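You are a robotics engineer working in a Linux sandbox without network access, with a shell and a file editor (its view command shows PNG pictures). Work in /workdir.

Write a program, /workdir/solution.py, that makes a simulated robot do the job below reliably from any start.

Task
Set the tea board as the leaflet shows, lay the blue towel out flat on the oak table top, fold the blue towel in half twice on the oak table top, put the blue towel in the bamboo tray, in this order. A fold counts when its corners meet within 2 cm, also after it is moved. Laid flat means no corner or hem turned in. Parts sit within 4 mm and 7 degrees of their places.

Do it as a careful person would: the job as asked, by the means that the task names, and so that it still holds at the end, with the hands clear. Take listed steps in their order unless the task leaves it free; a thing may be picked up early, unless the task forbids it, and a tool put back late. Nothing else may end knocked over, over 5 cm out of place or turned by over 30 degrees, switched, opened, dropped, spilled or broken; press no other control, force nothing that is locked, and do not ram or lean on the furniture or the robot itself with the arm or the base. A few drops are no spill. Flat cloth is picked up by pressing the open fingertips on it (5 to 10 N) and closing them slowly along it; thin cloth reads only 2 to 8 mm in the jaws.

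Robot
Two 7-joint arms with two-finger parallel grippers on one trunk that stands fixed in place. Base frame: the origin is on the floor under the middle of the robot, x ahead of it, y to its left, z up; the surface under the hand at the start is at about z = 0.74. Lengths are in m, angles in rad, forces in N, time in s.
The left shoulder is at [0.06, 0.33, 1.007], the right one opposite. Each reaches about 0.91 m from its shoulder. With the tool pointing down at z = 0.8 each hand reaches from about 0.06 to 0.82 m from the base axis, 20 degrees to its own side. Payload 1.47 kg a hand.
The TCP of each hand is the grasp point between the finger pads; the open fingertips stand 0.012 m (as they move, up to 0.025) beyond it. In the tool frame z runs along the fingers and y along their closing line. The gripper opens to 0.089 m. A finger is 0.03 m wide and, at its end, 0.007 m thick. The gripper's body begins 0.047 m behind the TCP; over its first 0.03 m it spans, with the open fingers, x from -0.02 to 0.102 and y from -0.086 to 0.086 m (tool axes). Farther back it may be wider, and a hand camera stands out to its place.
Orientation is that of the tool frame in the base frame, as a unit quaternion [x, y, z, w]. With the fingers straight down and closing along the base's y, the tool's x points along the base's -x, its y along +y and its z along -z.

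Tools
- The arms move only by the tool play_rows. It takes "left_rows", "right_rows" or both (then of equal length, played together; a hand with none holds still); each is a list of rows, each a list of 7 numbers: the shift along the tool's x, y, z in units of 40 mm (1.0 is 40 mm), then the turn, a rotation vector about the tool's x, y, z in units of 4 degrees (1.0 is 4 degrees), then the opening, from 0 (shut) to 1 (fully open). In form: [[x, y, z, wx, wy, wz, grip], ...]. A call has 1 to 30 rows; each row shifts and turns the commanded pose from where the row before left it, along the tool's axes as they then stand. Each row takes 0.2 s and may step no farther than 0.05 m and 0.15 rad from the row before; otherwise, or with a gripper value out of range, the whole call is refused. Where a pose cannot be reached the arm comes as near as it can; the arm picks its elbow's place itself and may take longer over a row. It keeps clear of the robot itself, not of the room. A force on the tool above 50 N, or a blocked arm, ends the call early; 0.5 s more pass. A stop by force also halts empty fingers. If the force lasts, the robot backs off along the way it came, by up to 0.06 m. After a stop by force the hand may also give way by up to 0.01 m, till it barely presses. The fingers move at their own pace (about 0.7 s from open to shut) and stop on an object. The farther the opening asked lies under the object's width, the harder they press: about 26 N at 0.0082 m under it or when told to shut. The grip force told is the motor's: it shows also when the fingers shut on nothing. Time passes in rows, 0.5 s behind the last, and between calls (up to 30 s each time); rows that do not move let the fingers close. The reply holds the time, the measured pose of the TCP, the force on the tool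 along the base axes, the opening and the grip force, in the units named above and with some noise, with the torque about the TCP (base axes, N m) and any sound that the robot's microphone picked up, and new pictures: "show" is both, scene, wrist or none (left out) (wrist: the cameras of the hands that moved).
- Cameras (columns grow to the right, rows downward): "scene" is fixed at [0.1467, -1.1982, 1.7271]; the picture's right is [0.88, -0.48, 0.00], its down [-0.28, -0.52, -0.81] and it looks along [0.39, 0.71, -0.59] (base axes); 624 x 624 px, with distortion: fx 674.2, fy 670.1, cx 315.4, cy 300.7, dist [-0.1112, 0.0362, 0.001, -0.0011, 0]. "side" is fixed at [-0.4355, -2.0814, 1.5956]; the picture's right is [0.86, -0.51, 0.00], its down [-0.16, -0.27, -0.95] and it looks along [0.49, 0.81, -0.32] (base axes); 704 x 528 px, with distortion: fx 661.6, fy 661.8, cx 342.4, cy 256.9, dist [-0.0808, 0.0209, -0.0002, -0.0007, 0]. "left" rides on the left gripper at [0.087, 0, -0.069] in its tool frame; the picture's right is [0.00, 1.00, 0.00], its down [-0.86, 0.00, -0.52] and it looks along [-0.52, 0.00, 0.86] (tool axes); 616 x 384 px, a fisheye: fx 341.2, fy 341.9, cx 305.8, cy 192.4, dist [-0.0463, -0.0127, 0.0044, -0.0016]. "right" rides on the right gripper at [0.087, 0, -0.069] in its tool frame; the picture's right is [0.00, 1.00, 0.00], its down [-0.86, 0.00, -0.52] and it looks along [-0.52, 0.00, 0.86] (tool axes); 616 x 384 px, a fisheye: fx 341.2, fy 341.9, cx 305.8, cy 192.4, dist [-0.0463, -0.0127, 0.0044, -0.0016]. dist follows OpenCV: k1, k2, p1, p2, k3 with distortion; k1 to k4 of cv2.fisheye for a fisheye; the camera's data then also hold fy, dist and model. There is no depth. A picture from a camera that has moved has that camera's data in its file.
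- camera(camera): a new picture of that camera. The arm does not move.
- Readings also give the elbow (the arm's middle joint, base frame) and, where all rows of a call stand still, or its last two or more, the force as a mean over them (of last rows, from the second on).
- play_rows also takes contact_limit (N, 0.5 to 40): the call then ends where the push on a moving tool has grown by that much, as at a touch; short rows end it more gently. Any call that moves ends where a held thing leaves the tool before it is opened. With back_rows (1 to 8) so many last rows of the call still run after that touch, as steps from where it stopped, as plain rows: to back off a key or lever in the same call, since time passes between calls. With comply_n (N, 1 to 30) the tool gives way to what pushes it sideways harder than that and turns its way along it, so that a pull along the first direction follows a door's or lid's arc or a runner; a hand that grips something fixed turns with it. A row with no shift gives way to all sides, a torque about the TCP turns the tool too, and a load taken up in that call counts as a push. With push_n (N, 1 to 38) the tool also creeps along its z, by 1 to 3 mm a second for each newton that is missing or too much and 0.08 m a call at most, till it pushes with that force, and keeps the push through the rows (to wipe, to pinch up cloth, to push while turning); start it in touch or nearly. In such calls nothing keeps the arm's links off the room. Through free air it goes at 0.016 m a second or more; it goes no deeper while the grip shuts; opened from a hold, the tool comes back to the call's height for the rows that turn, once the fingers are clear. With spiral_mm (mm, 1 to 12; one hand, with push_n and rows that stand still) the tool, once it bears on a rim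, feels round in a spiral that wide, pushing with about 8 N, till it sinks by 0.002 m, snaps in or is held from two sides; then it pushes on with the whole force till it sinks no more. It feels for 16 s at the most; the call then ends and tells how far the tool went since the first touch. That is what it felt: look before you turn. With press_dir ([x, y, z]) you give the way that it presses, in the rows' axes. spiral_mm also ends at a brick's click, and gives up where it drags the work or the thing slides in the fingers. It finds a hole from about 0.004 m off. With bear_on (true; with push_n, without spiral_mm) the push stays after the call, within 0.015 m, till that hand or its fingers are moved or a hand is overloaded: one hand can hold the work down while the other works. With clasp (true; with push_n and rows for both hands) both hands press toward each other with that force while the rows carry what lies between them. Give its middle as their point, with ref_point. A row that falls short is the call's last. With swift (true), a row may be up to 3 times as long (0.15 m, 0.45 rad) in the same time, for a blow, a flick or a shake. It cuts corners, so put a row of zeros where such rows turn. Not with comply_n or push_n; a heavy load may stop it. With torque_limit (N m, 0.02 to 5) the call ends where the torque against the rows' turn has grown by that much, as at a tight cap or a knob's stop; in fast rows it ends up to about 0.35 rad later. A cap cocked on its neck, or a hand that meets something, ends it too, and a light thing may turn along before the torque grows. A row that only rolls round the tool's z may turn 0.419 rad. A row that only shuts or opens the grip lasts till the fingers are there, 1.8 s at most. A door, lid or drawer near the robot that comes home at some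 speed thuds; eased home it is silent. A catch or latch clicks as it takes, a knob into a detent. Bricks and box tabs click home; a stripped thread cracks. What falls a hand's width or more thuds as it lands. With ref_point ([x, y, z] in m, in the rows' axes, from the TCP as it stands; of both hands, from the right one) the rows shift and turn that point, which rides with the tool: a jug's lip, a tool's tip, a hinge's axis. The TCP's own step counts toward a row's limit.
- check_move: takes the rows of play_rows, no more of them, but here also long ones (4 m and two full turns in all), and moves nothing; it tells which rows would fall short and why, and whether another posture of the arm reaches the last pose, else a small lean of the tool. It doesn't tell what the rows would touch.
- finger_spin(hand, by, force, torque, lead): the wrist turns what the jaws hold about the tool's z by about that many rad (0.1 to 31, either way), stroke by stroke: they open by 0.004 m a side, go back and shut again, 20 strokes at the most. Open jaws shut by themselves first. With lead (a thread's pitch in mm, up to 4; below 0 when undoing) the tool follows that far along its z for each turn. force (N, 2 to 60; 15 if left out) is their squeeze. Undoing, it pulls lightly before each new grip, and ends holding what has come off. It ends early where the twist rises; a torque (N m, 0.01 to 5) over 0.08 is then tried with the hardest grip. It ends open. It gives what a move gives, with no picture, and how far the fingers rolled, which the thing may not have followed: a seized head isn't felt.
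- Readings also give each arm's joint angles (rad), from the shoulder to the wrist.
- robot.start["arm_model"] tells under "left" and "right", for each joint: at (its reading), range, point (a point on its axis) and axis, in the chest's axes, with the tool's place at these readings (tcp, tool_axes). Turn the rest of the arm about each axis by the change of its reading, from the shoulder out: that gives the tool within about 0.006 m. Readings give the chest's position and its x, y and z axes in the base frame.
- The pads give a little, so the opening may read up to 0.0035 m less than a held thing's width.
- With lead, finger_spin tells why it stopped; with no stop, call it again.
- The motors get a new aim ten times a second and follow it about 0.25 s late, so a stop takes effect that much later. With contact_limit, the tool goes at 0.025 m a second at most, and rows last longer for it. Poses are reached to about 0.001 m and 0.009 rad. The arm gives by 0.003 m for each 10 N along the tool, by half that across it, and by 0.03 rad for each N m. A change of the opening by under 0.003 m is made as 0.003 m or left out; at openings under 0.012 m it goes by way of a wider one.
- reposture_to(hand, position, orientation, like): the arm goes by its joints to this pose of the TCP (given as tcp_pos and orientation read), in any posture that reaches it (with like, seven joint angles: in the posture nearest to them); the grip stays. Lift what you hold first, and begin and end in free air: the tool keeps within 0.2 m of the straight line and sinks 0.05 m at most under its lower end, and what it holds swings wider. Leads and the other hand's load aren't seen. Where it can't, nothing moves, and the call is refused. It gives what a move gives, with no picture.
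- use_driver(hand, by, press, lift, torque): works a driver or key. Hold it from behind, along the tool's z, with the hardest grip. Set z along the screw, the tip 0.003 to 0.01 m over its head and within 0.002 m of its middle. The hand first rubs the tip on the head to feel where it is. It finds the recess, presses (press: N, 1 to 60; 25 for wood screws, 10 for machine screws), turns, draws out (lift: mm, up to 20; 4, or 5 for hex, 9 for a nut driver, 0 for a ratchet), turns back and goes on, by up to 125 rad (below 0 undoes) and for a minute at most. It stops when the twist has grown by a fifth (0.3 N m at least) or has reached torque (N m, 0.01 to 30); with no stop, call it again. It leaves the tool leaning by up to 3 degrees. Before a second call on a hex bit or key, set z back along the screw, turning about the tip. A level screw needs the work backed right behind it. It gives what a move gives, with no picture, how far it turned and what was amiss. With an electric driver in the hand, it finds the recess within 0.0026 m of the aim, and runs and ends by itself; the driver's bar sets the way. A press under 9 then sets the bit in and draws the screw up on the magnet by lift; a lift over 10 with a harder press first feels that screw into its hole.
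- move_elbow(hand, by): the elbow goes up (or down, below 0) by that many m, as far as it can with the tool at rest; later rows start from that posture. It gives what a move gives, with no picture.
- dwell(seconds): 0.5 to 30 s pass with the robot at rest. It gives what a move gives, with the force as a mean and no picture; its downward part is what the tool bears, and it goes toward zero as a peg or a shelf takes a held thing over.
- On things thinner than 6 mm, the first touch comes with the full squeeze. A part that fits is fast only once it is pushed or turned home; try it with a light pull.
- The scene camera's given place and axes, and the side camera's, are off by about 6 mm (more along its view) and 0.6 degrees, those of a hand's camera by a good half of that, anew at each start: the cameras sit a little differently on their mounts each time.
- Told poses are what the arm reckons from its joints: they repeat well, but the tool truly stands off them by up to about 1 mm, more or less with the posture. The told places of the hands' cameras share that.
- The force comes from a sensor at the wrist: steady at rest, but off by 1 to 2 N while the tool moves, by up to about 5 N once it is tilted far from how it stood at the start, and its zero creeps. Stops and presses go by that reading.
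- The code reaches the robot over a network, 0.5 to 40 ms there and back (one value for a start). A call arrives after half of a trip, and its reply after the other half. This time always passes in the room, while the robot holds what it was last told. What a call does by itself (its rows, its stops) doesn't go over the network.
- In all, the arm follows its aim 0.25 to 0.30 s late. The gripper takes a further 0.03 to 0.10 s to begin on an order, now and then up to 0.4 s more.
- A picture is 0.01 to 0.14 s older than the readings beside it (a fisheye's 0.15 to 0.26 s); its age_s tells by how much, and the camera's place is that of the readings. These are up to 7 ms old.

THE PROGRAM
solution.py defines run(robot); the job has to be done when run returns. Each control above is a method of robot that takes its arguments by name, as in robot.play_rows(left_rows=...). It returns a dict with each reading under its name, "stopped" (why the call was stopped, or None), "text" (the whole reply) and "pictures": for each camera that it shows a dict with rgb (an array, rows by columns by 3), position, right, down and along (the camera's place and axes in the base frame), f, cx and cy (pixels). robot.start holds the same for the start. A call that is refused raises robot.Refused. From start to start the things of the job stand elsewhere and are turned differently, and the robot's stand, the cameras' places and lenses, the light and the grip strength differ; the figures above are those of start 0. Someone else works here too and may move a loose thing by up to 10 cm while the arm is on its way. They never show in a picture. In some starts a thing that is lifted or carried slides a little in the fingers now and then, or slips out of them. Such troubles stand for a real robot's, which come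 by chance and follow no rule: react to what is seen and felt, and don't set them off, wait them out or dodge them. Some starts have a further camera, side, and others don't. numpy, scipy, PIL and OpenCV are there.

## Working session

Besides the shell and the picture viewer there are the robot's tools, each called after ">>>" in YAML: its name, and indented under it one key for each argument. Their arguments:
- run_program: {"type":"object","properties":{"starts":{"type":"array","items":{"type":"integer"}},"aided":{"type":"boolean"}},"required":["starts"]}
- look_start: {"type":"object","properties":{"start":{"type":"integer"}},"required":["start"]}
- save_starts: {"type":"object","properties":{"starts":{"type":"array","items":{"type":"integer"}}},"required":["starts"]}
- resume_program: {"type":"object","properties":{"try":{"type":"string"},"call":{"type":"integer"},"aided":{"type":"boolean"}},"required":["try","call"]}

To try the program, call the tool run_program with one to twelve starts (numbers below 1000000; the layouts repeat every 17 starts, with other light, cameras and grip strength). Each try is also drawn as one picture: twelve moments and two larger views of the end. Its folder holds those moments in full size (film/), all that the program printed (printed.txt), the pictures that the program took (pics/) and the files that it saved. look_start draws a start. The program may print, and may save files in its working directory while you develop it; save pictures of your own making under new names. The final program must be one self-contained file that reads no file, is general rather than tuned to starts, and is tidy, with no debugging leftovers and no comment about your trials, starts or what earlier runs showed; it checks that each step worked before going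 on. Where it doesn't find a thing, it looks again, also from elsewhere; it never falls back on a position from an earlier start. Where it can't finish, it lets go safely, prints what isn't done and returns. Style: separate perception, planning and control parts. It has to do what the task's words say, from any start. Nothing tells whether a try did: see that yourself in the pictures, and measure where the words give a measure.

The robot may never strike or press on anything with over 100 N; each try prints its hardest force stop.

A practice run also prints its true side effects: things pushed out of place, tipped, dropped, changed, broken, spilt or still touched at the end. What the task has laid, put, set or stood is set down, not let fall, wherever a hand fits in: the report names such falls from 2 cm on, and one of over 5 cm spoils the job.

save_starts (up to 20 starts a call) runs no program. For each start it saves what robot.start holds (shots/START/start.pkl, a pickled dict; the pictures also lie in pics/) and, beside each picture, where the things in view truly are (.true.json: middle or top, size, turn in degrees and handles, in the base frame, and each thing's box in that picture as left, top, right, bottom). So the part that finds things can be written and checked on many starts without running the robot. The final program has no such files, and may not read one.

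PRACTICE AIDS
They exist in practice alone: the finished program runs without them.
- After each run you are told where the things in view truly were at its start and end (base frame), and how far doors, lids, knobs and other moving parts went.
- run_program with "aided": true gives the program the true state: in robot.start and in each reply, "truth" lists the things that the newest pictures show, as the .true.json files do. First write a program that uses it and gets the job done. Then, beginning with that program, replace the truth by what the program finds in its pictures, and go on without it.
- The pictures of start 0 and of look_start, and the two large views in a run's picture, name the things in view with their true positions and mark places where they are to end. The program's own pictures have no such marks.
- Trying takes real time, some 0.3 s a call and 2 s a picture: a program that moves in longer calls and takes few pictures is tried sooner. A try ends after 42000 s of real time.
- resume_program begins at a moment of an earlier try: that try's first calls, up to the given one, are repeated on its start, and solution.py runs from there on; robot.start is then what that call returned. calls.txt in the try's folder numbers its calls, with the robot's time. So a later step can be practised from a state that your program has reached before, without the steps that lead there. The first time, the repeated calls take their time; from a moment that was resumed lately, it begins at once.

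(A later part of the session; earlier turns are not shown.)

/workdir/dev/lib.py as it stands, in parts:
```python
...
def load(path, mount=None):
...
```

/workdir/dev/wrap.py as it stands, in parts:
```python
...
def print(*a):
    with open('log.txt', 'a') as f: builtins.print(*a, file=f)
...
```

```bash
cd /workdir; cat parts/00_head.py parts/10_geometry.py; cat dev/wrap.py dev/exp18.py
```

```text
"""Set the tea board, then spread the towel, fold it twice and put it in the tray.

The file has four parts: geometry, perception (pictures -> places), planning
(places -> poses) and control (poses -> motion), followed by the job itself.
Lengths are in metres, angles in radians, places in the robot's base frame.
"""
import itertools
import math
from dataclasses import dataclass, field, replace

import cv2
import numpy as np
from scipy import ndimage, optimize
from scipy.spatial.transform import Rotation


# ---------------------------------------------------------------- geometry

TOOL_DOWN = np.diag([-1.0, 1.0, -1.0])
CAMERA_IN_TOOL = np.array([0.087, 0.0, -0.069])
CAMERA_TILT = 0.543                 # between the hand camera's axis and the fingers
CAMERA_AXES = np.array([[0.0, 1.0, 0.0], [-math.cos(CAMERA_TILT), 0.0, -math.sin(CAMERA_TILT)],
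                        [-math.sin(CAMERA_TILT), 0.0, math.cos(CAMERA_TILT)]])      # right, down, along
MAX_OPENING = 0.089
SHOULDER = {"left": np.array([0.06, 0.33, 1.007]), "right": np.array([0.06, -0.33, 1.007])}
OTHER = {"left": "right", "right": "left"}
UP = np.array([0.0, 0.0, 1.0])


def norm(v):
    return float(np.linalg.norm(v))


def unit(v):
    return np.asarray(v, float) / max(norm(v), 1e-9)


def heading(angle):
    return np.array([math.cos(angle), math.sin(angle)])


def angle_of(v):
    return math.atan2(v[1], v[0])


def left_of(v):
    return np.array([-v[1], v[0]])


def wrap(angle, period=2 * math.pi):
    return (angle + period / 2) % period - period / 2


def turned(points, angle):
    c, s = math.cos(angle), math.sin(angle)
    return np.asarray(points, float) @ np.array([[c, s], [-s, c]])


def at(xy, z):
    """Points of the plane, lifted to the height z."""
    xy = np.asarray(xy, float)[..., :2]
    return np.concatenate([xy, np.broadcast_to(z, xy.shape[:-1])[..., None]], -1)


@dataclass
class Pose:
    """A tool pose. With no lean the fingers point down; yaw is not wrapped.

    At yaw 0 the jaws close along y and the camera is on the robot's side.
    lean is the way that the fingers swing out, its length the angle.
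    """
    p: np.ndarray
    yaw: float
    lean: np.ndarray = field(default_factory=lambda: np.zeros(2))

    @property
    def axes(self):
        swing = Rotation.from_rotvec([self.lean[1], -self.lean[0], 0.0])
        return (swing * Rotation.from_euler("z", self.yaw)).as_matrix() @ TOOL_DOWN

    @staticmethod
    def from_axes(p, axes, yaw_near):
        lean = unit(axes[:2, 2]) * math.acos(np.clip(-axes[2, 2], -1, 1))
        twist = Pose(p, 0.0, lean).axes.T @ axes
        yaw = -math.atan2(twist[1, 0], twist[0, 0])
        return Pose(np.array(p, float), yaw_near + wrap(yaw - yaw_near), lean)

    def toward(self, other, t):
        return Pose(self.p + t * (other.p - self.p), self.yaw + t * (other.yaw - self.yaw),
                    self.lean + t * (other.lean - self.lean))

    def at_height(self, z):
        return replace(self, p=at(self.p, z))

    def shifted(self, by):
        return replace(self, p=self.p + by)


def finger_reach(opening):
    """How far the fingertips stand beyond the TCP; they swing out as they close."""
    return float(np.interp(opening, [0.0, 0.03, 0.05, 0.07, MAX_OPENING], [0.025, 0.0248, 0.0228, 0.0185, 0.012]))


import os, time, json, pickle, glob as _glob, traceback, builtins
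T0 = time.time()
START = int(os.getcwd().split('start')[-1].split('_')[0]) if 'start' in os.getcwd() else -1
np.set_printoptions(suppress=True, precision=4, linewidth=200)
def print(*a):
    with open('log.txt', 'a') as f: builtins.print(*a, file=f)
class Spy:
    def __init__(s, robot):
        s.r = robot; s.start = robot.start; s.Refused = robot.Refused; s.n = 0; s.last = robot.start; s.truth = robot.start.get('truth'); s.station = None; s.cloth = False
    def __getattr__(s, name):
        def call(**kw):
            s.n += 1
            r = getattr(s.r, name)(**kw)
            if r.get('truth'): s.truth = r['truth']
            who = [f.name for f in traceback.extract_stack()[:-1] if f.name not in ('call', 'play', 'move', 'go', '<module>', 'run', '<listcomp>')][-3:]
            if name == 'camera' and kw['camera'] in ('scene', 'side'):
                pass
            elif name == 'camera':
                f = sorted(_glob.glob('pics/*.png'))[-1]
                h = kw['camera']
                json.dump({'opening': s.last.get(h + '_opening'), 'tcp': s.last.get(h + '_tcp_pos'), 'quat': s.last.get(h + '_orientation'), 'truth': r.get('truth'), 'who': who, 'call': s.n,
                           'mount': list(s.station.mounts[h]) if s.station and h in s.station.mounts else None, 'z': s.station.z if s.station else 0.74}, open(f[:-4] + '.meta', 'w'))
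                with open('trace.txt', 'a') as o: o.write('%d camera %s %s\n' % (s.n, f, '/'.join(who)))
            elif 'time' in r:
                s.last = r
                line = '%d t=%.1f real=%.0f %s %s' % (s.n, r['time'], time.time() - T0, '/'.join(who), (r['stopped'] or '')[:110])
                for h in ('left', 'right'):
                    if h + '_rows' in kw or kw.get('hand') == h:
                        line += ' | %s %s F%s op%.4f M%s ff%.0f q %s' % (h[0], r[h + '_tcp_pos'], r[h + '_force'], r[h + '_opening'], r[h + '_moment'], r[h + '_finger_force'], ' '.join('%.1f' % q for q in r[h + '_joint angles']))
                extra = [l for l in r['text'].split('\n') if not l.startswith(('left_', 'right_', 'chest', 'time', 'left joints', 'right joints', 'stopped'))]
                if extra and name != 'move_elbow': line += ' !! ' + ' '.join(extra)[:200]
                t = s.towel()
                if t and s.cloth: line += '\n        towel %s open %.2f top %.3f' % (t['own_corners'], t['lies_open'], t['top_z'])
                with open('trace.txt', 'a') as o: o.write(line + '\n')
            return r
        return call
    def towel(s):
        for t in s.truth or []:
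            if 'towel' in t['name']: return t
def tea_errors(truth):
    get = lambda n: [t for t in truth if t['name'] == n]
    if not get('tea board'): return 'no board'
    b = get('tea board')[0]; B = Board(at(b['centre'][:2], 0.74), math.radians(b['yaw'])); out = []
    for n in ('clay teapot', 'tea infuser', 'teapot lid'):
        for t in get(n): out.append('%s %.1f z%.3f t%s' % (n[-3:], 1000 * norm(np.array(t['centre'][:2]) - B.point(POT_SEAT)[:2]), t['foot_top_z'][0], t['tilt']) + (' yaw%d' % np.degrees(wrap(math.radians(t['yaw'] - b['yaw']))) if 'clay' in n else ''))
    for t in get('tea cup'): out.append('cup %.1f z%.3f t%s' % (1000 * min(norm(np.array(t['centre'][:2]) - B.point(s)[:2]) for s in CUP_SEATS), t['foot_top_z'][0], t['tilt']))
    return ' | '.join(out)
def save_state(towel, spy):
    st, tea = towel.station, towel.tea
    os.makedirs('state', exist_ok=True)
    pickle.dump({'mounts': st.mounts, 'top': st.table.top, 'seen': st.table.seen, 'oak': st.table.oak, 'other': st.table.other, 'creases': towel.creases, 'spine': towel.spine, 'yaw': dict(st.arms.yaw), 'grip': dict(st.arms.grip), 'board': (tea.board.middle, tea.board.yaw),
                 'placed': [(t.kind.name, t.foot, t.spout) for t in tea.placed], 'tray': towel.tray and (towel.tray.middle, towel.tray.yaw), 'place': towel.place,
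                 'last': {k: v for k, v in spy.last.items() if k not in ('pictures', 'truth')}}, open('state/%d.pkl' % spy.n, 'wb'))
def load_state(path, spy):
    d = pickle.load(open(path, 'rb')); spy.start = spy.last = {**d['last'], **{k: v for k, v in spy.start.items() if k != 'stopped'}}
    st = Station(spy); spy.station = st; tea = TeaSet(st)
    st.mounts = d['mounts']; st.table.top, st.table.seen = d['top'], d['seen']; st.arms.yaw, st.arms.grip = d['yaw'], d['grip']
    tea.board = Board(*d['board']); tea.placed = [Thing({k.name: k for k in (POT, INFUSER, LID, CUP)}[n], f, 1.0, s) for n, f, s in d['placed']]
    towel = Towel(st, tea); towel.tray = d['tray'] and Tray(*d['tray']); towel.place = d['place']
    st.table.oak, st.table.other = d.get('oak', d['top'] * 1.0), d.get('other', (d['seen'] & ~d['top']) * 1.0); towel.creases = d.get('creases', []); towel.spine = d.get('spine', 0.0)
    return st, tea, towel
def towel_text(spy):
    t = spy.towel()
    if not t: return 'no truth'
    C = np.array(t['own_corners']); d = lambda i, j: 1000 * norm(C[i] - C[j])
    return 'open %.2f top %.3f  d01 %.0f d12 %.0f d23 %.0f d30 %.0f d02 %.0f d13 %.0f %s' % (t['lies_open'], t['top_z'], d(0, 1), d(1, 2), d(2, 3), d(3, 0), d(0, 2), d(1, 3), C.round(3).tolist())
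def snap(st, hand, tag):
    st.view(hand); print('   SNAP', tag, sorted(_glob.glob('pics/*.png'))[-1], st.arms.opening(hand), towel_text(st.robot))
def watch(towel, spy):
    look, take, H = towel.look, towel.take, towel.hands
    def looked(*a):
        look(*a); c = towel.cloth; save_state(towel, spy); F = c.frame
        print('LOOK call %d t %.0f real %.0f area %.2f whole %d open %d flat %d %s |' % (spy.n, spy.last['time'], time.time() - T0, c.area / SIDE ** 2, c.whole, c.is_open(), c.is_flat(),
              'sides %s gaps %s rag %.0f' % (np.round(F.sides * 1000).astype(int), np.round(F.gaps * 1000).astype(int), F.ragged * 1000) if F else ''), towel_text(spy))
    def taken(grasp):
        text = {h: (k.point.round(3).tolist(), round(math.degrees(k.inward)), round(float(grasp.yaws[h]), 2)) for h, k in grasp.holds.items()}
        ok = take(grasp)
        print('  TAKE', ok, 'turn %.2f merit %.3f' % (grasp.turn, grasp.merit), text)
        return ok
    def logged(obj, name, text):
        f = getattr(obj, name)
        def g(*a, **kw):
            r = f(*a, **kw); print('   ', name, r, text(*a)); return r
        setattr(obj, name, g)
    towel.look, towel.take = looked, taken
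    ops = lambda *a: '%s call %d' % ({h: towel.arms.opening(h) for h in H.hands}, spy.n)
    logged(H, 'smooth', lambda g: '%s %s' % ({h: (k.point.round(3).tolist(), round(math.degrees(k.inward))) for h, k in g.holds.items()}, towel_text(spy)))
    logged(H, 'hang', lambda lay, *a: 'lay %s way %d merit %.3f %s' % (lay.middle.round(3), math.degrees(lay.way), lay.merit, towel_text(spy)))
    logged(H, 'lay_down', lambda *a: towel_text(spy))
    logged(H, 'draw', lambda *a: towel_text(spy))
    for name in ('pinch', 'shift_grip', 'scoop'): logged(H, name, ops)
    logged(towel, 'still_there', lambda *a: '')
def worst(spy, pairs=False):
    t = spy.towel()
    if not t: return -1
    C = np.array(t['own_corners']); D = 1000 * np.linalg.norm(C[:, None] - C, axis=-1)
    return round(min(max(D[0, 1], D[2, 3]), max(D[1, 2], D[0, 3])) if pairs else D.max(), 1)
def close_up(towel, point, tag, distance=0.14, tilt=-0.35, out=None):
    """dev: the right (or left) camera looks at a point from the side that out names"""
    st = towel.station; best = None
    for hand in SHOULDER:
        for turn in (0, 0.4, -0.4, 0.8, -0.8):
            for k in (-1, 0, 1):
                yaw = wrap(out + math.pi + turn) + 2 * math.pi * k
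                pose = looking_at(at(point, towel.z + 0.005), distance, yaw, tilt)
                if allowed_yaw(hand, pose.p, yaw) == yaw and 0.3 < arm_stretch(hand, pose) < 0.62 and hand_room(pose, MAX_OPENING, towel.around.clutter) > 0.008:
                    cost = abs(turn) + 0.3 * (hand == 'left') + 0.02 * abs(yaw - st.arms.pose(hand).yaw)
                    if best is None or cost < best[0]: best = (cost, hand, pose)
    if best is None: return print('   no close-up', tag)
    _, hand, pose = best
    st.travel({hand: pose, OTHER[hand]: st.home(OTHER[hand], 0.22)}, {hand: MAX_OPENING}, rest=2, ceiling=0.15); snap(st, hand, tag)
def run(robot):
    spy = Spy(robot); st = Station(spy); spy.station = st
    tea = TeaSet(st); mock = 'mock' in os.getcwd()
    try:
        if mock: MOCK_TEA(tea)
        else: tea.run()
        print('RESULT', tea_errors(spy.truth), 'real', time.time() - T0)
        spy.cloth = True
        towel = Towel(st, tea); watch(towel, spy); H = towel.hands
        look = towel.look
        def limited(*a):
            if time.time() - T0 > 6300: raise Unfinished('time')
            return look(*a)
        towel.look = limited
        towel.is_folded = lambda l, w: towel.cloth.misfit(l, w) < 0.035
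        def after(name, tag):
            f = getattr(H, name)
            def g(*a, **kw):
                r = f(*a, **kw)
                if towel.stage: [snap(st, h, towel.stage + tag) for h in H.hands]
                return r
            setattr(H, name, g)
        towel.stage = ''
        after('pinch', 'pinched'); after('shift_grip', 'shifted'); after('hang', 'hung'); after('lay_down', 'laid')
        def corners(tag, tilt):
            F = towel.cloth.frame
            if not F or not spy.towel(): return
            C = np.array(spy.towel()['own_corners'])[:, :2]
            for k in sorted(set(np.linalg.norm(C[:, None] - F.corners, axis=-1).argmin(1)))[:2]:
                close_up(towel, F.corners[k], tag, tilt=tilt, out=angle_of(F.corners[k] - F.corners.mean(0)))
        towel.look()
        for rnd in range(1 if mock else 4):
            k = START // 17 + rnd
            INSETS[:] = [[(0.052, 1.0), (0.036, 0.7), (0.02, 0.4)], [(0.04, 1.0), (0.052, 0.8), (0.02, 0.4)]][START // 17 % 3 == 2]
            towel.FIRST = [0.044, 0.072][k % 2]
            towel.SLANT = [0.2, 0.0][k // 2 % 2]
            print('VARIANT', INSETS[0][0], towel.FIRST, towel.SLANT)
            towel.spread(); print('SPREAD call', spy.n, towel_text(spy))
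            towel.stage = '1'; ok = towel.fold_once(); towel.stage = ''
            print('FOLD1', ok, worst(spy, True), 'call', spy.n, 'misfit %.1f' % (1000 * towel.cloth.misfit(SIDE, SIDE / 2)), towel_text(spy))
            if ok:
                corners('1corner', -0.35)
                towel.stage = '2'; ok = towel.fold_again(); towel.stage = ''
                print('FOLD2', ok, worst(spy), 'call', spy.n, 'misfit %.1f' % (1000 * towel.cloth.misfit(SIDE / 2, SIDE / 2)), towel_text(spy))
            if ok:
                corners('2corner', -0.35)
                ok = towel.stow()
                print('STOWED', ok, worst(spy), 'call', spy.n, 'misfit %.1f' % (1000 * towel.cloth.misfit(SIDE / 2, SIDE / 2)), towel_text(spy))
                corners('3corner', 0.0)
            if time.time() - T0 > 4700 or mock: break
            towel.loosen()
    except Exception as e:
        print(traceback.format_exc() if not isinstance(e, Unfinished) else ''); print('FAILED', repr(e))
    print('real', time.time() - T0)
```

```bash
cd /workdir; ls rep; cat dev/sum.py dev/tags.py dev/states.py dev/ears.py dev/tr.py dev/lib.py; python3 - <<'E'
import json,glob
f=sorted(glob.glob('runs/028_start408/pics/*.meta'))[-1]
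d=json.load(open(f))
for t in d['truth']:
    if 'towel' in t['name']: print(t)
E
```

```text
rep.py
"""compact history of the towel stage: sum.py RUN [starts]"""
import sys, glob, re
runs = sorted(glob.glob('/workdir/runs/%s_start*' % sys.argv[1]), key=lambda r: int(r.split('start')[1]))
for r in runs:
    if sys.argv[2:] and r.split('start')[1] not in sys.argv[2:]: continue
    out = []
    for l in open(r + '/log.txt'):
        if l.startswith('LOOK'):
            w = l.split(); g = re.search(r'gaps \[(.*?)\] rag (\d+)', l)
            out.append('[%s a%s%s%s]' % (w[2], w[8][1:] if w[8][0] == '0' else w[8], ' O' if ' open 1 flat 0' in l else ' F' if 'flat 1' in l else '', ' g%d r%s' % (max(map(int, g.group(1).split())), g.group(2)) if g and float(w[8]) > .85 else ''))
        elif l.startswith('  TAKE'): out.append(('2' if l.count("': (") == 2 else '1') + ('' if 'TAKE True' in l else 'x'))
        elif l.startswith('    still_there False'): out.append('moved')
        elif l.startswith('    smooth'): out.append('s')
        elif l.startswith('    hang False'): out.append('HANGFAIL')
        elif l.startswith('    lay_down False'): out.append('LAYFAIL')
        elif l.startswith(('FOLD', 'STOW')): out.append('\n   <%s>' % ' '.join(l.split()[:3]))
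    print('==', r.split('start')[1], ' '.join(out))
"""tags.py RUN tag,tag,.. start[:round] ... : montage of SNAP pictures; env CROP=x0,y0,x1,y1 W H"""
import sys, os, cv2, numpy as np
sys.path.insert(0, '/workdir/dev'); from mont import mont
tags = sys.argv[2].split(','); ims = []
crop = [int(v) for v in os.environ.get('CROP', '0,0,616,384').split(',')]
for a in sys.argv[3:]:
    s, rnd = (a + ':0').split(':')[:2]; r = f'/workdir/runs/{sys.argv[1]}_start{s}'
    part = open(r + '/log.txt').read().split('VARIANT')[int(rnd) + 1]; used = {}
    for t in tags:
        F = [l.split()[2] for l in part.split('\n') if l.startswith('   SNAP ' + t + ' ')]; k = used.get(t, 0); used[t] = k + 1
        im = cv2.imread(r + '/' + F[k])[crop[1]:crop[3], crop[0]:crop[2]].copy() if k < len(F) else np.zeros((crop[3] - crop[1], crop[2] - crop[0], 3), np.uint8)
        g = float(os.environ.get('GAMMA', 0.75)); im = (255 * (im / 255.) ** g).astype(np.uint8)
        cv2.putText(im, a + ' ' + t, (3, 13), 0, .45, (0, 255, 255), 1); ims.append(im)
mont(ims, '/tmp/a.png', int(os.environ.get('COLS', len(tags))), int(os.environ.get('W', 462)), int(os.environ.get('H', 288)))
exec(open('/workdir/dev/lib.py').read())
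def ortho(f, m, half=0.21, res=0.0018):
    v = load(f); t = [t for t in m['truth'] or [] if 'towel' in t['name']]
    n = int(2 * half / res); a = half - np.arange(n) * res
    if t: t = t[0]; C = np.array(t['own_corners']); c = np.array(t['centre'][:2])
    else:
        C = np.zeros((0, 3)); c = Cloth(v, .74, v.place[:2]).middle
    g = c + np.stack(np.meshgrid(a, a, indexing='ij'), -1)     # x up, y left
    im = v.sample(at(g, 0.742), v.rgb)[0][..., ::-1].astype(np.uint8).copy()
    px = lambda p: (int(round((half - (p[1] - c[1])) / res)), int(round((half - (p[0] - c[0])) / res)))
    for i, p in enumerate(v.slide_to(C, 0.742)):
        cv2.circle(im, px(p), 3, (0, 0, 255), 1); cv2.putText(im, str(i), (px(p)[0] + 4, px(p)[1]), 0, 0.4, (0, 255, 255), 1)
    cv2.putText(im, '%s %d %.2f' % (f.split('start')[1].split('/')[0], m['call'], t['lies_open'] if t else 0), (2, 12), 0, 0.4, (255, 255, 255), 1)
    return im, px, v
def looks(run):
    L = [(f, m) for f, m in metas(run) if 'look' in m['who']]
    return [(f, m) for (f, m), nx in zip(L, L[1:] + [None]) if nx is None or nx[1]['call'] - m['call'] > 3]
def takes(run):
    import re
    out, call = {}, None
    for l in open(f'/workdir/runs/{run}/log.txt'):
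        if l.startswith('LOOK'): call = int(l.split()[2])
        if l.startswith('  TAKE'): out[call] = (l.split()[1] == 'True', eval(l[l.index('{'):l.rindex('}') + 1]))
    return out
if __name__ == '__main__':
    ims = []
    for s in sys.argv[2:]:
        run = f'{sys.argv[1]}_start{s}'; T = takes(run)
        for f, m in looks(run):
            im, px, _ = ortho(f, m)
            if m['call'] in T:
                ok, holds = T[m['call']]
                for h, (p, d, *_) in holds.items():
                    p = np.array(p); w = heading(math.radians(d))
                    cv2.line(im, px(p - .012 * w), px(p + .036 * w), (0, 255, 0) if ok else (0, 0, 255), 1); cv2.putText(im, h[0], px(p - .022 * w), 0, .4, (0, 255, 0), 1)
            ims.append(im)
        ims += [ims[0] * 0] * (-len(ims) % 8)
    cv2.imwrite('/tmp/a.png', np.vstack([np.hstack(ims[i:i + 8]) for i in range(0, len(ims), 8)]))
"""per own corner: history of holds (H), hanging length, and deficiency in open states"""
exec(open('/workdir/dev/lib.py').read())
import re
for run in sorted(sum((glob.glob('/workdir/runs/%s_start*' % r) for r in sys.argv[1:]), [])):
    name = run.split('/')[-1]; M = {m['call']: f for f, m in metas(name) if 'view_of' in m['who']}; print('==', name); last = None
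    for l in open(run + '/log.txt'):
        C = np.array(eval(l[l.rindex('[['):])) if ']]' in l and 'd01' in l else None
        if l.startswith('FOLD1'): break
        if l.startswith('LOOK'):
            call = int(l.split()[2]); last = C
            if ' open 1 flat' in l or float(l.split('| open ')[1].split()[0]) > 0.93:
                c = Cloth(load(M[call]), .74, C.mean(0))
                if c.frame:
                    d = np.linalg.norm(C[:, None, :2] - c.frame.corners, axis=-1); k = d.argmin(1)
                    print('   look', call, ' '.join('%2d/z%-2d/g%-2d' % (1000 * d[i, k[i]], 1000 * C[i, 2] - 740, 1000 * c.frame.gaps[k[i]]) for i in range(4)), 'top', l.split('top ')[1][2:5], 'sides', [round(1000 * norm(C[i] - C[(i + 1) % 4])) for i in range(4)])
        elif 'TAKE True' in l or l.startswith('    smooth'):
            P = [np.array(eval(p)) for p in re.findall(r"\((\[.*?\]), -?\d+", l)]
            print(' ', 'TAKE' if 'TAKE' in l else '  smooth', ['c%d@%d' % (np.linalg.norm(last[:, :2] - p, axis=1).argmin(), 1000 * np.linalg.norm(last[:, :2] - p, axis=1).min()) for p in P], re.findall(r"\], (-?\d+)", l)[:1] if 'smooth' in l else '')
        elif ' hang True' in l:
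            top = float(l.split('top ')[1].split()[0]); way = heading(math.radians(float(l.split('way ')[1].split()[0]))); ref = C[np.argsort(-C[:, 2])[:2], :2].mean(0)
            print('    hung ', ' '.join('%3d/%+3d' % (1000 * (top - c[2]), 1000 * (c[:2] - ref) @ way) for c in C))
import sys, re, numpy as np
run, a, b = sys.argv[1], int(sys.argv[2]), int(sys.argv[3])
L = open(f'/workdir/runs/{run}/trace.txt').read().split('\n'); last = None
for l, nx in zip(L, L[1:]):
    if not l[:1].isdigit() or not a <= int(l.split()[0]) <= b or ' camera ' in l or 'travel' in l: continue
    w = l.split(); s = '%s %-9s' % (w[0], w[3].split('/')[-1])
    for h, p, F, op in re.findall(r'\| (\w) (\[.*?\]) F(\[.*?\]) op([\d.]+)', l):
        s += ' %s(%d %d %d) F%.0f op%.1f' % (h, *(np.array(eval(p)) * 1000 - [0, 0, 740]), eval(F)[2], float(op) * 1000)
    if nx.startswith('   '):
        C = np.array(eval(nx[nx.index('[['):nx.index(']]') + 2])) * 1000 - [0, 0, 740]
        t = ' '.join('(%d %d %d)' % tuple(np.round(c)) for c in C) + ' top%d' % round(float(nx.split()[-1]) * 1000 - 740)
        if t == last and 'stopped' not in l and '!!' not in l and 'jaws' not in l: continue
        s += ' | ' + t; last = t
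    if 'stopped' in l: s += ' STOP ' + l[l.index('stopped'):][8:60]
    if '!!' in l: s += ' ' + l[l.index('!!'):][:140]
    print(s)
import glob, json, pickle, sys
for f in sorted(glob.glob('/workdir/parts/*.py')): exec(compile(open(f).read(), f, 'exec'))
def pic_of(path):
    d = json.load(open(path + '.json')); d['rgb'] = cv2.imread(path + '.png')[..., ::-1].copy(); return d
def truth_of(s):
    out = {}
    for f in glob.glob(f'/workdir/shots/{s}/pics/*.true.json'):
        for t in json.load(open(f))['things']:
            l = out.setdefault(t['name'], [])
            if not any(o.get('centre') == t.get('centre') for o in l): l.append(t)
    return out
sys.path.insert(0, '/workdir/dev')
from mont import mont
NAMES = {'clay teapot': POT, 'tea infuser': INFUSER, 'teapot lid': LID, 'tea cup': CUP}
def load(path, mount=None):
    if path.endswith('.png'): path = path[:-4]
    m = json.load(open(path + '.meta'))
    pic = pic_of(path)
    if m.get('tcp'): pose = Pose.from_axes(m['tcp'], Rotation.from_quat(m['quat']).as_matrix(), 0)
    else:
        R = Rotation.from_matrix(np.array([pic[k] for k in ('right', 'down', 'along')]).T @ CAMERA_AXES).as_matrix()
        pose = Pose.from_axes(np.array(pic['position']) - R @ CAMERA_IN_TOOL, R, 0)
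    v = View(pic, pose, m['opening'], np.array(m['mount'] if mount is None else mount)); v.meta = m; v.path = path
    return v
def metas(run):
    for f in sorted(glob.glob(f'/workdir/runs/{run}/pics/*.meta')):
        yield f[:-5], json.load(open(f))
def crop(v, point, radius, marks=(), size=300, text=''):
    px = v.project(point); r = radius / norm(v.place - point) * 345; k = size / 2 / r
    x0, y0 = px[0] - r, px[1] - r
    im = cv2.warpAffine(v.rgb[..., ::-1].astype(np.uint8), np.array([[k, 0, -x0 * k], [0, k, -y0 * k]]), (size, size), flags=cv2.INTER_CUBIC)
    for pts, c in marks:
        for p in v.project(np.atleast_2d(pts)): cv2.circle(im, (int((p[0] - x0) * k + .5), int((p[1] - y0) * k + .5)), 1, c, -1)
    cv2.putText(im, text, (3, 13), 0, 0.42, (0, 255, 255), 1)
    return im
def true_things(m, name):
    return [t for t in m['truth'] if t['name'] == name]
def true_foot(t): return np.array(t['centre'][:2] + [t['foot_top_z'][0]])
def world_of(run, call):
    d = pickle.load(open(f'/workdir/runs/{run}/state/{call}.pkl', 'rb'))
    tm = TableMap(); tm.top, tm.seen, tm.oak, tm.other = d['top'], d['seen'], d['oak'], d['other']
    board = Board(*d['board']); K = {k.name: k for k in (POT, INFUSER, LID, CUP)}
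    things = [Thing(K[n], f, 1.0, s) for n, f, s in d['placed']]; tray = Tray(*d['tray'])
    clutter = np.vstack([body_points(t) for t in things] + [board_points(board), tm.backdrop(.74)])
    f = [f for f, m in metas(run) if m['call'] == call][0]
    return Surroundings(tm, board, tray, clutter, .74), tray, board, Cloth(load(f), .74, d['place']), d
{'name': 'blue towel', 'centre': [0.483, 0.041, 0.749], 'corners': [[0.408, -0.019, 0.746], [0.575, -0.016, 0.755], [0.549, 0.103, 0.766], [0.415, 0.109, 0.745]], 'top_z': 0.786, 'own_corners': [[0.454, -0.043, 0.741], [0.408, -0.019, 0.746], [0.399, -0.005, 0.742], [0.437, -0.034, 0.741]], 'lies_open': 0.25}
```

```bash
cd /workdir; python3 dev/sum.py 028 | cut -c1-1500
```

```text
== 408 [141 a.29] 2 [156 a.63] 2 [173 a.84] 2 [189 a.97 O g10 r8] s [197 a.99 O g9 r6] s [205 a1.01 O g15 r11] s [214 a.99 F g7 r5] 2 [234 a.50] 
   <FOLD1 True 18.4> 1 [262 a.27] 
   <FOLD2 True 18.7> [275 a.26] 
   <STOWED True 12.4> 1 [293 a.26] [333 a.26] 2x 1 [345 a.29] 2 [360 a.55] 2 [375 a.74] 2 [390 a.99 O g11 r9] s [397 a.99 O g14 r10] s [404 a1.00 O g9 r6] s [411 a1.01 F g5 r3] 2 [431 a.50] 
   <FOLD1 True 4.6> 1
== 426 [120 a.26] 2 [135 a.45] 2 [151 a.96 O g7 r9] s [158 a.97 O g9 r7] s [165 a.99 F g5 r3] 2 [185 a.46] 
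   <FOLD1 True 9.7> 1 LAYFAIL [220 a.28] 
   <FOLD2 False 143.5> 1 [233 a.40] 2 [251 a.54] 2 [267 a.50] 2 [283 a.89 g24 r17] 2 [299 a.84] 2 [315 a.83] 2 [331 a.91 g20 r16] 2 [347 a.97 O g6 r9] s [356 a.98 O g8 r7] s [364 a.98 F g7 r6] 2 [385 a.47] 
   <FOLD1 True 28.6> 1 LAYFAIL
== 444 [120 a.28] 2 [135 a.80] 2 [150 a.91 g22 r18] 2 [165 a.98 F g7 r5] s [172 a.99 F g6 r5] s [181 a1.00 F g6 r5] 2 [201 a.51] 
   <FOLD1 True 5.1> 1 [231 a.26] 
   <FOLD2 True 9.9> [245 a.26] 
   <STOWED True 7.3> 1 [261 a.33] 2 [276 a.50] 2 [291 a.79] 2 [306 a.97 O g14 r10] s [313 a.98 O g10 r7] s [321 a.98 O g8 r6] s [328 a.99 F g3 r5] 2 [348 a.48] 
   <FOLD1 True 17.5> 1 [378 a.28] 
   <FOLD2 True 46.3> [392 a.26] 
   <STOWED True 28.1>
== 462 [112 a.23] 2 [127 a.45] 2 [143 a.79] [156 a.79] 2x [168 a.79] 2x [184 a.79] 2x 1 [198 a.40] [238 a.40] 2x [278 a.40] 2x [318 a.40] 2x moved [322 a.40] 1x 1 [335 a.35] 1 [347 a.39] 1 [360 a.40] 1 [372 a.28] 2 [387 a.50] 2 HANGFAIL [402 a.32] 2 [418 a.44] [430 a.43] 1x 2 [446 a.63] 2 [464 a.85] 2
== 480 [109 a.26] 2 [124 a.30] 2 [141 a.50] 2 [159 a.63] 2 [175 a.90 g13 r11] 2 [190 a.97 O g6 r9] s [197 a.96 O g6 r6] s [206 a.97 O g7 r10] 2 HANGFAIL [221 a.74] 2 HANGFAIL [234 a.76] 1 HANGFAIL [247 a.76] 2 HANGFAIL [262 a.52] 2 HANGFAIL [277 a.46] 1 [290 a.44] 2 HANGFAIL [305 a.33] 2 [320 a.43] 1 [332 a.39] 2 [347 a.74] 2 [362 a.89 g16 r11] 2
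== 500 [142 a.22] 2 [157 a.32] 2 [174 a.54] 2 [189 a.94 g8 r12] 2 [204 a.97 O g6 r12] s [211 a.99 O g14 r10] s [218 a1.00 g12 r8] 2 [233 a.98 O g8 r8] s [240 a.99 O g11 r9] s [249 a.99 O g8 r15] 2 [264 a.97 O g8 r13] s [273 a1.00 F g6 r7] s [280 a1.01 F g6 r6] 2 [300 a.49] 
   <FOLD1 True 26.8> 1 [329 a.29] 
   <FOLD2 True 57.3> [344 a.28] 
   <STOWED False 35.6>
== 519 [111 a.26] 2 [126 a.65] 2 [141 a.78] 2 [157 a.96 O g9 r14] s [164 a.97 O g6 r9] s [171 a.99 F g6 r5] 2 [191 a.50] 
   <FOLD1 True 10.7> 1 [219 a.28] 
   <FOLD2 True 37.8> [234 a.27] 
   <STOWED True 35.2> 1 [248 a.27] 2 [264 a.37] [277 a.37] 2x 2 [293 a.40] 2 [308 a.41] 1 [320 a.40] 2 HANGFAIL [335 a.26] 2 [350 a.31] 1
== 538 [146 a.25] 2 [163 a.37] 2 [180 a.84] 2 [195 a.97 F g4 r5] s [202 a.99 O g4 r9] s [211 a1.00 F g5 r6] 2 [231 a.51] 
   <FOLD1 True 4.6> 1 [260 a.29] 
   <FOLD2 True 33.3> [275 a.28] 
   <STOWED True 35.2> 1 [292 a.46] 2 [308 a.70] 2 HANGFAIL [324 a.59] 2 [339 a.92 g6 r20] 2 [355 a.95 O g3 r7] s [362 a.96 O g5 r11] s [370 a.95 O g5 r14] 2 [387 a.91 g35 r24] 2 [403 a.96 O g13 r10] s [410 a.97 O g12 r10] s [418 a.97 O g13 r11] s [425 a.98 O g14 r10] s [432 a.97 O g5 r9] 2
== 556 [121 a.26] 2 [138 a.65] 2 [156 a.93 O g8 r12] s [163 a.94 O g10 r12] s [170 a.94 g13 r11] 2 [185 a.97 O g5 r7] s [192 a.99 F g5 r6] s [201 a.99 F g6 r7] 2 [221 a.51] 
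   <FOLD1 True 4.6> 1 [249 a.26] 
   <FOLD2 True 16.7> [264 a.26] 
   <STOWED True 14.1> 1 [279 a.24] 1 [292 a.44] 2 [307 a.73] 2 [322 a.88 g23 r16] 2 [337 a.95 O g18 r12] s [344 a.97 O g8 r7] s [352 a.97 O g7 r6] 2 [368 a.93 g25 r18] 2 [383 a.95 O g4 r7] s [390 a.98 O g5 r8] s [397 a.99 F g5 r6] 2 [417 a.49] 
   <FOLD1 True 13.2> 1
== 574 [109 a.30] 2 [124 a.82] 2 [140 a.99 F g4 r4] s [147 a1.00 F g4 r4] s [155 a1.01 F g3 r2] 2 [175 a.49] 
   <FOLD1 True 8.6> 1 [204 a.33] 
   <FOLD2 False 168.2> 1 [217 a.35] moved [224 a.35] 2x 2 [242 a.51] 2 [258 a.51] 2 [274 a.42] 1 HANGFAIL [286 a.42] 2 [302 a.69] 2 HANGFAIL [319 a.38] 2 [337 a.42] 1 [351 a.44] 2 [367 a.66] 2
== 593 [109 a.26] 1 [121 a.52] 2 [138 a.71] 2 [154 a.88 g48 r39] 2 [169 a.90 g38 r27] 2 HANGFAIL [184 a.48] 2 HANGFAIL [199 a.35] 1 [211 a.54] 2 [226 a.66] 2 [241 a.93 O g13 r9] s [248 a.95 O g12 r10] s [255 a.97 O g11 r11] s [262 a.98 O g8 r6] s [269 a.96 O g8 r5] 2 [284 a.95 O g12 r13] s [291 a.96 O g15 r14] s [298 a.97 O g16 r15] s [305 a1.00 O g10 r9] s [312 a1.00 O g10 r7] 2 [328 a.97 O g10 r12] s [335 a.99 O g10 r15] s [344 a1.00 O g10 r7] s [351 a1.00 O g9 r6] 2 [371 a.51] 
   <FOLD1 True 25.3> 1 [399 a.27] 
   <FOLD2 True 27.0>
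== 611 [109 a.22] 2 [124 a.50] 2 [141 a.93 O g11 r11] s [148 a.92 g14 r9] 2 [163 a.95 O g5 r10] s [170 a.95 O g5 r9] s [178 a.96 O g6 r14] moved [184 a.96 O g5 r14] 2x 2 [199 a.96 g22 r17] 2 [214 a.93 O g9 r7] s [221 a.95 O g10 r8] s [229 a.95 O g10 r12] s [237 a.96 O g20 r15] s [244 a.92 g15 r12] 2 [259 a.97 O g4 r6] s [266 a.98 O g5 r13] s [274 a.99 O g5 r13] 1 [286 a.47] 2 [303 a.54] 2 [320 a.55] 2 [336 a.94 g32 r24] 2 [352 a.90 g33 r25] 2
```

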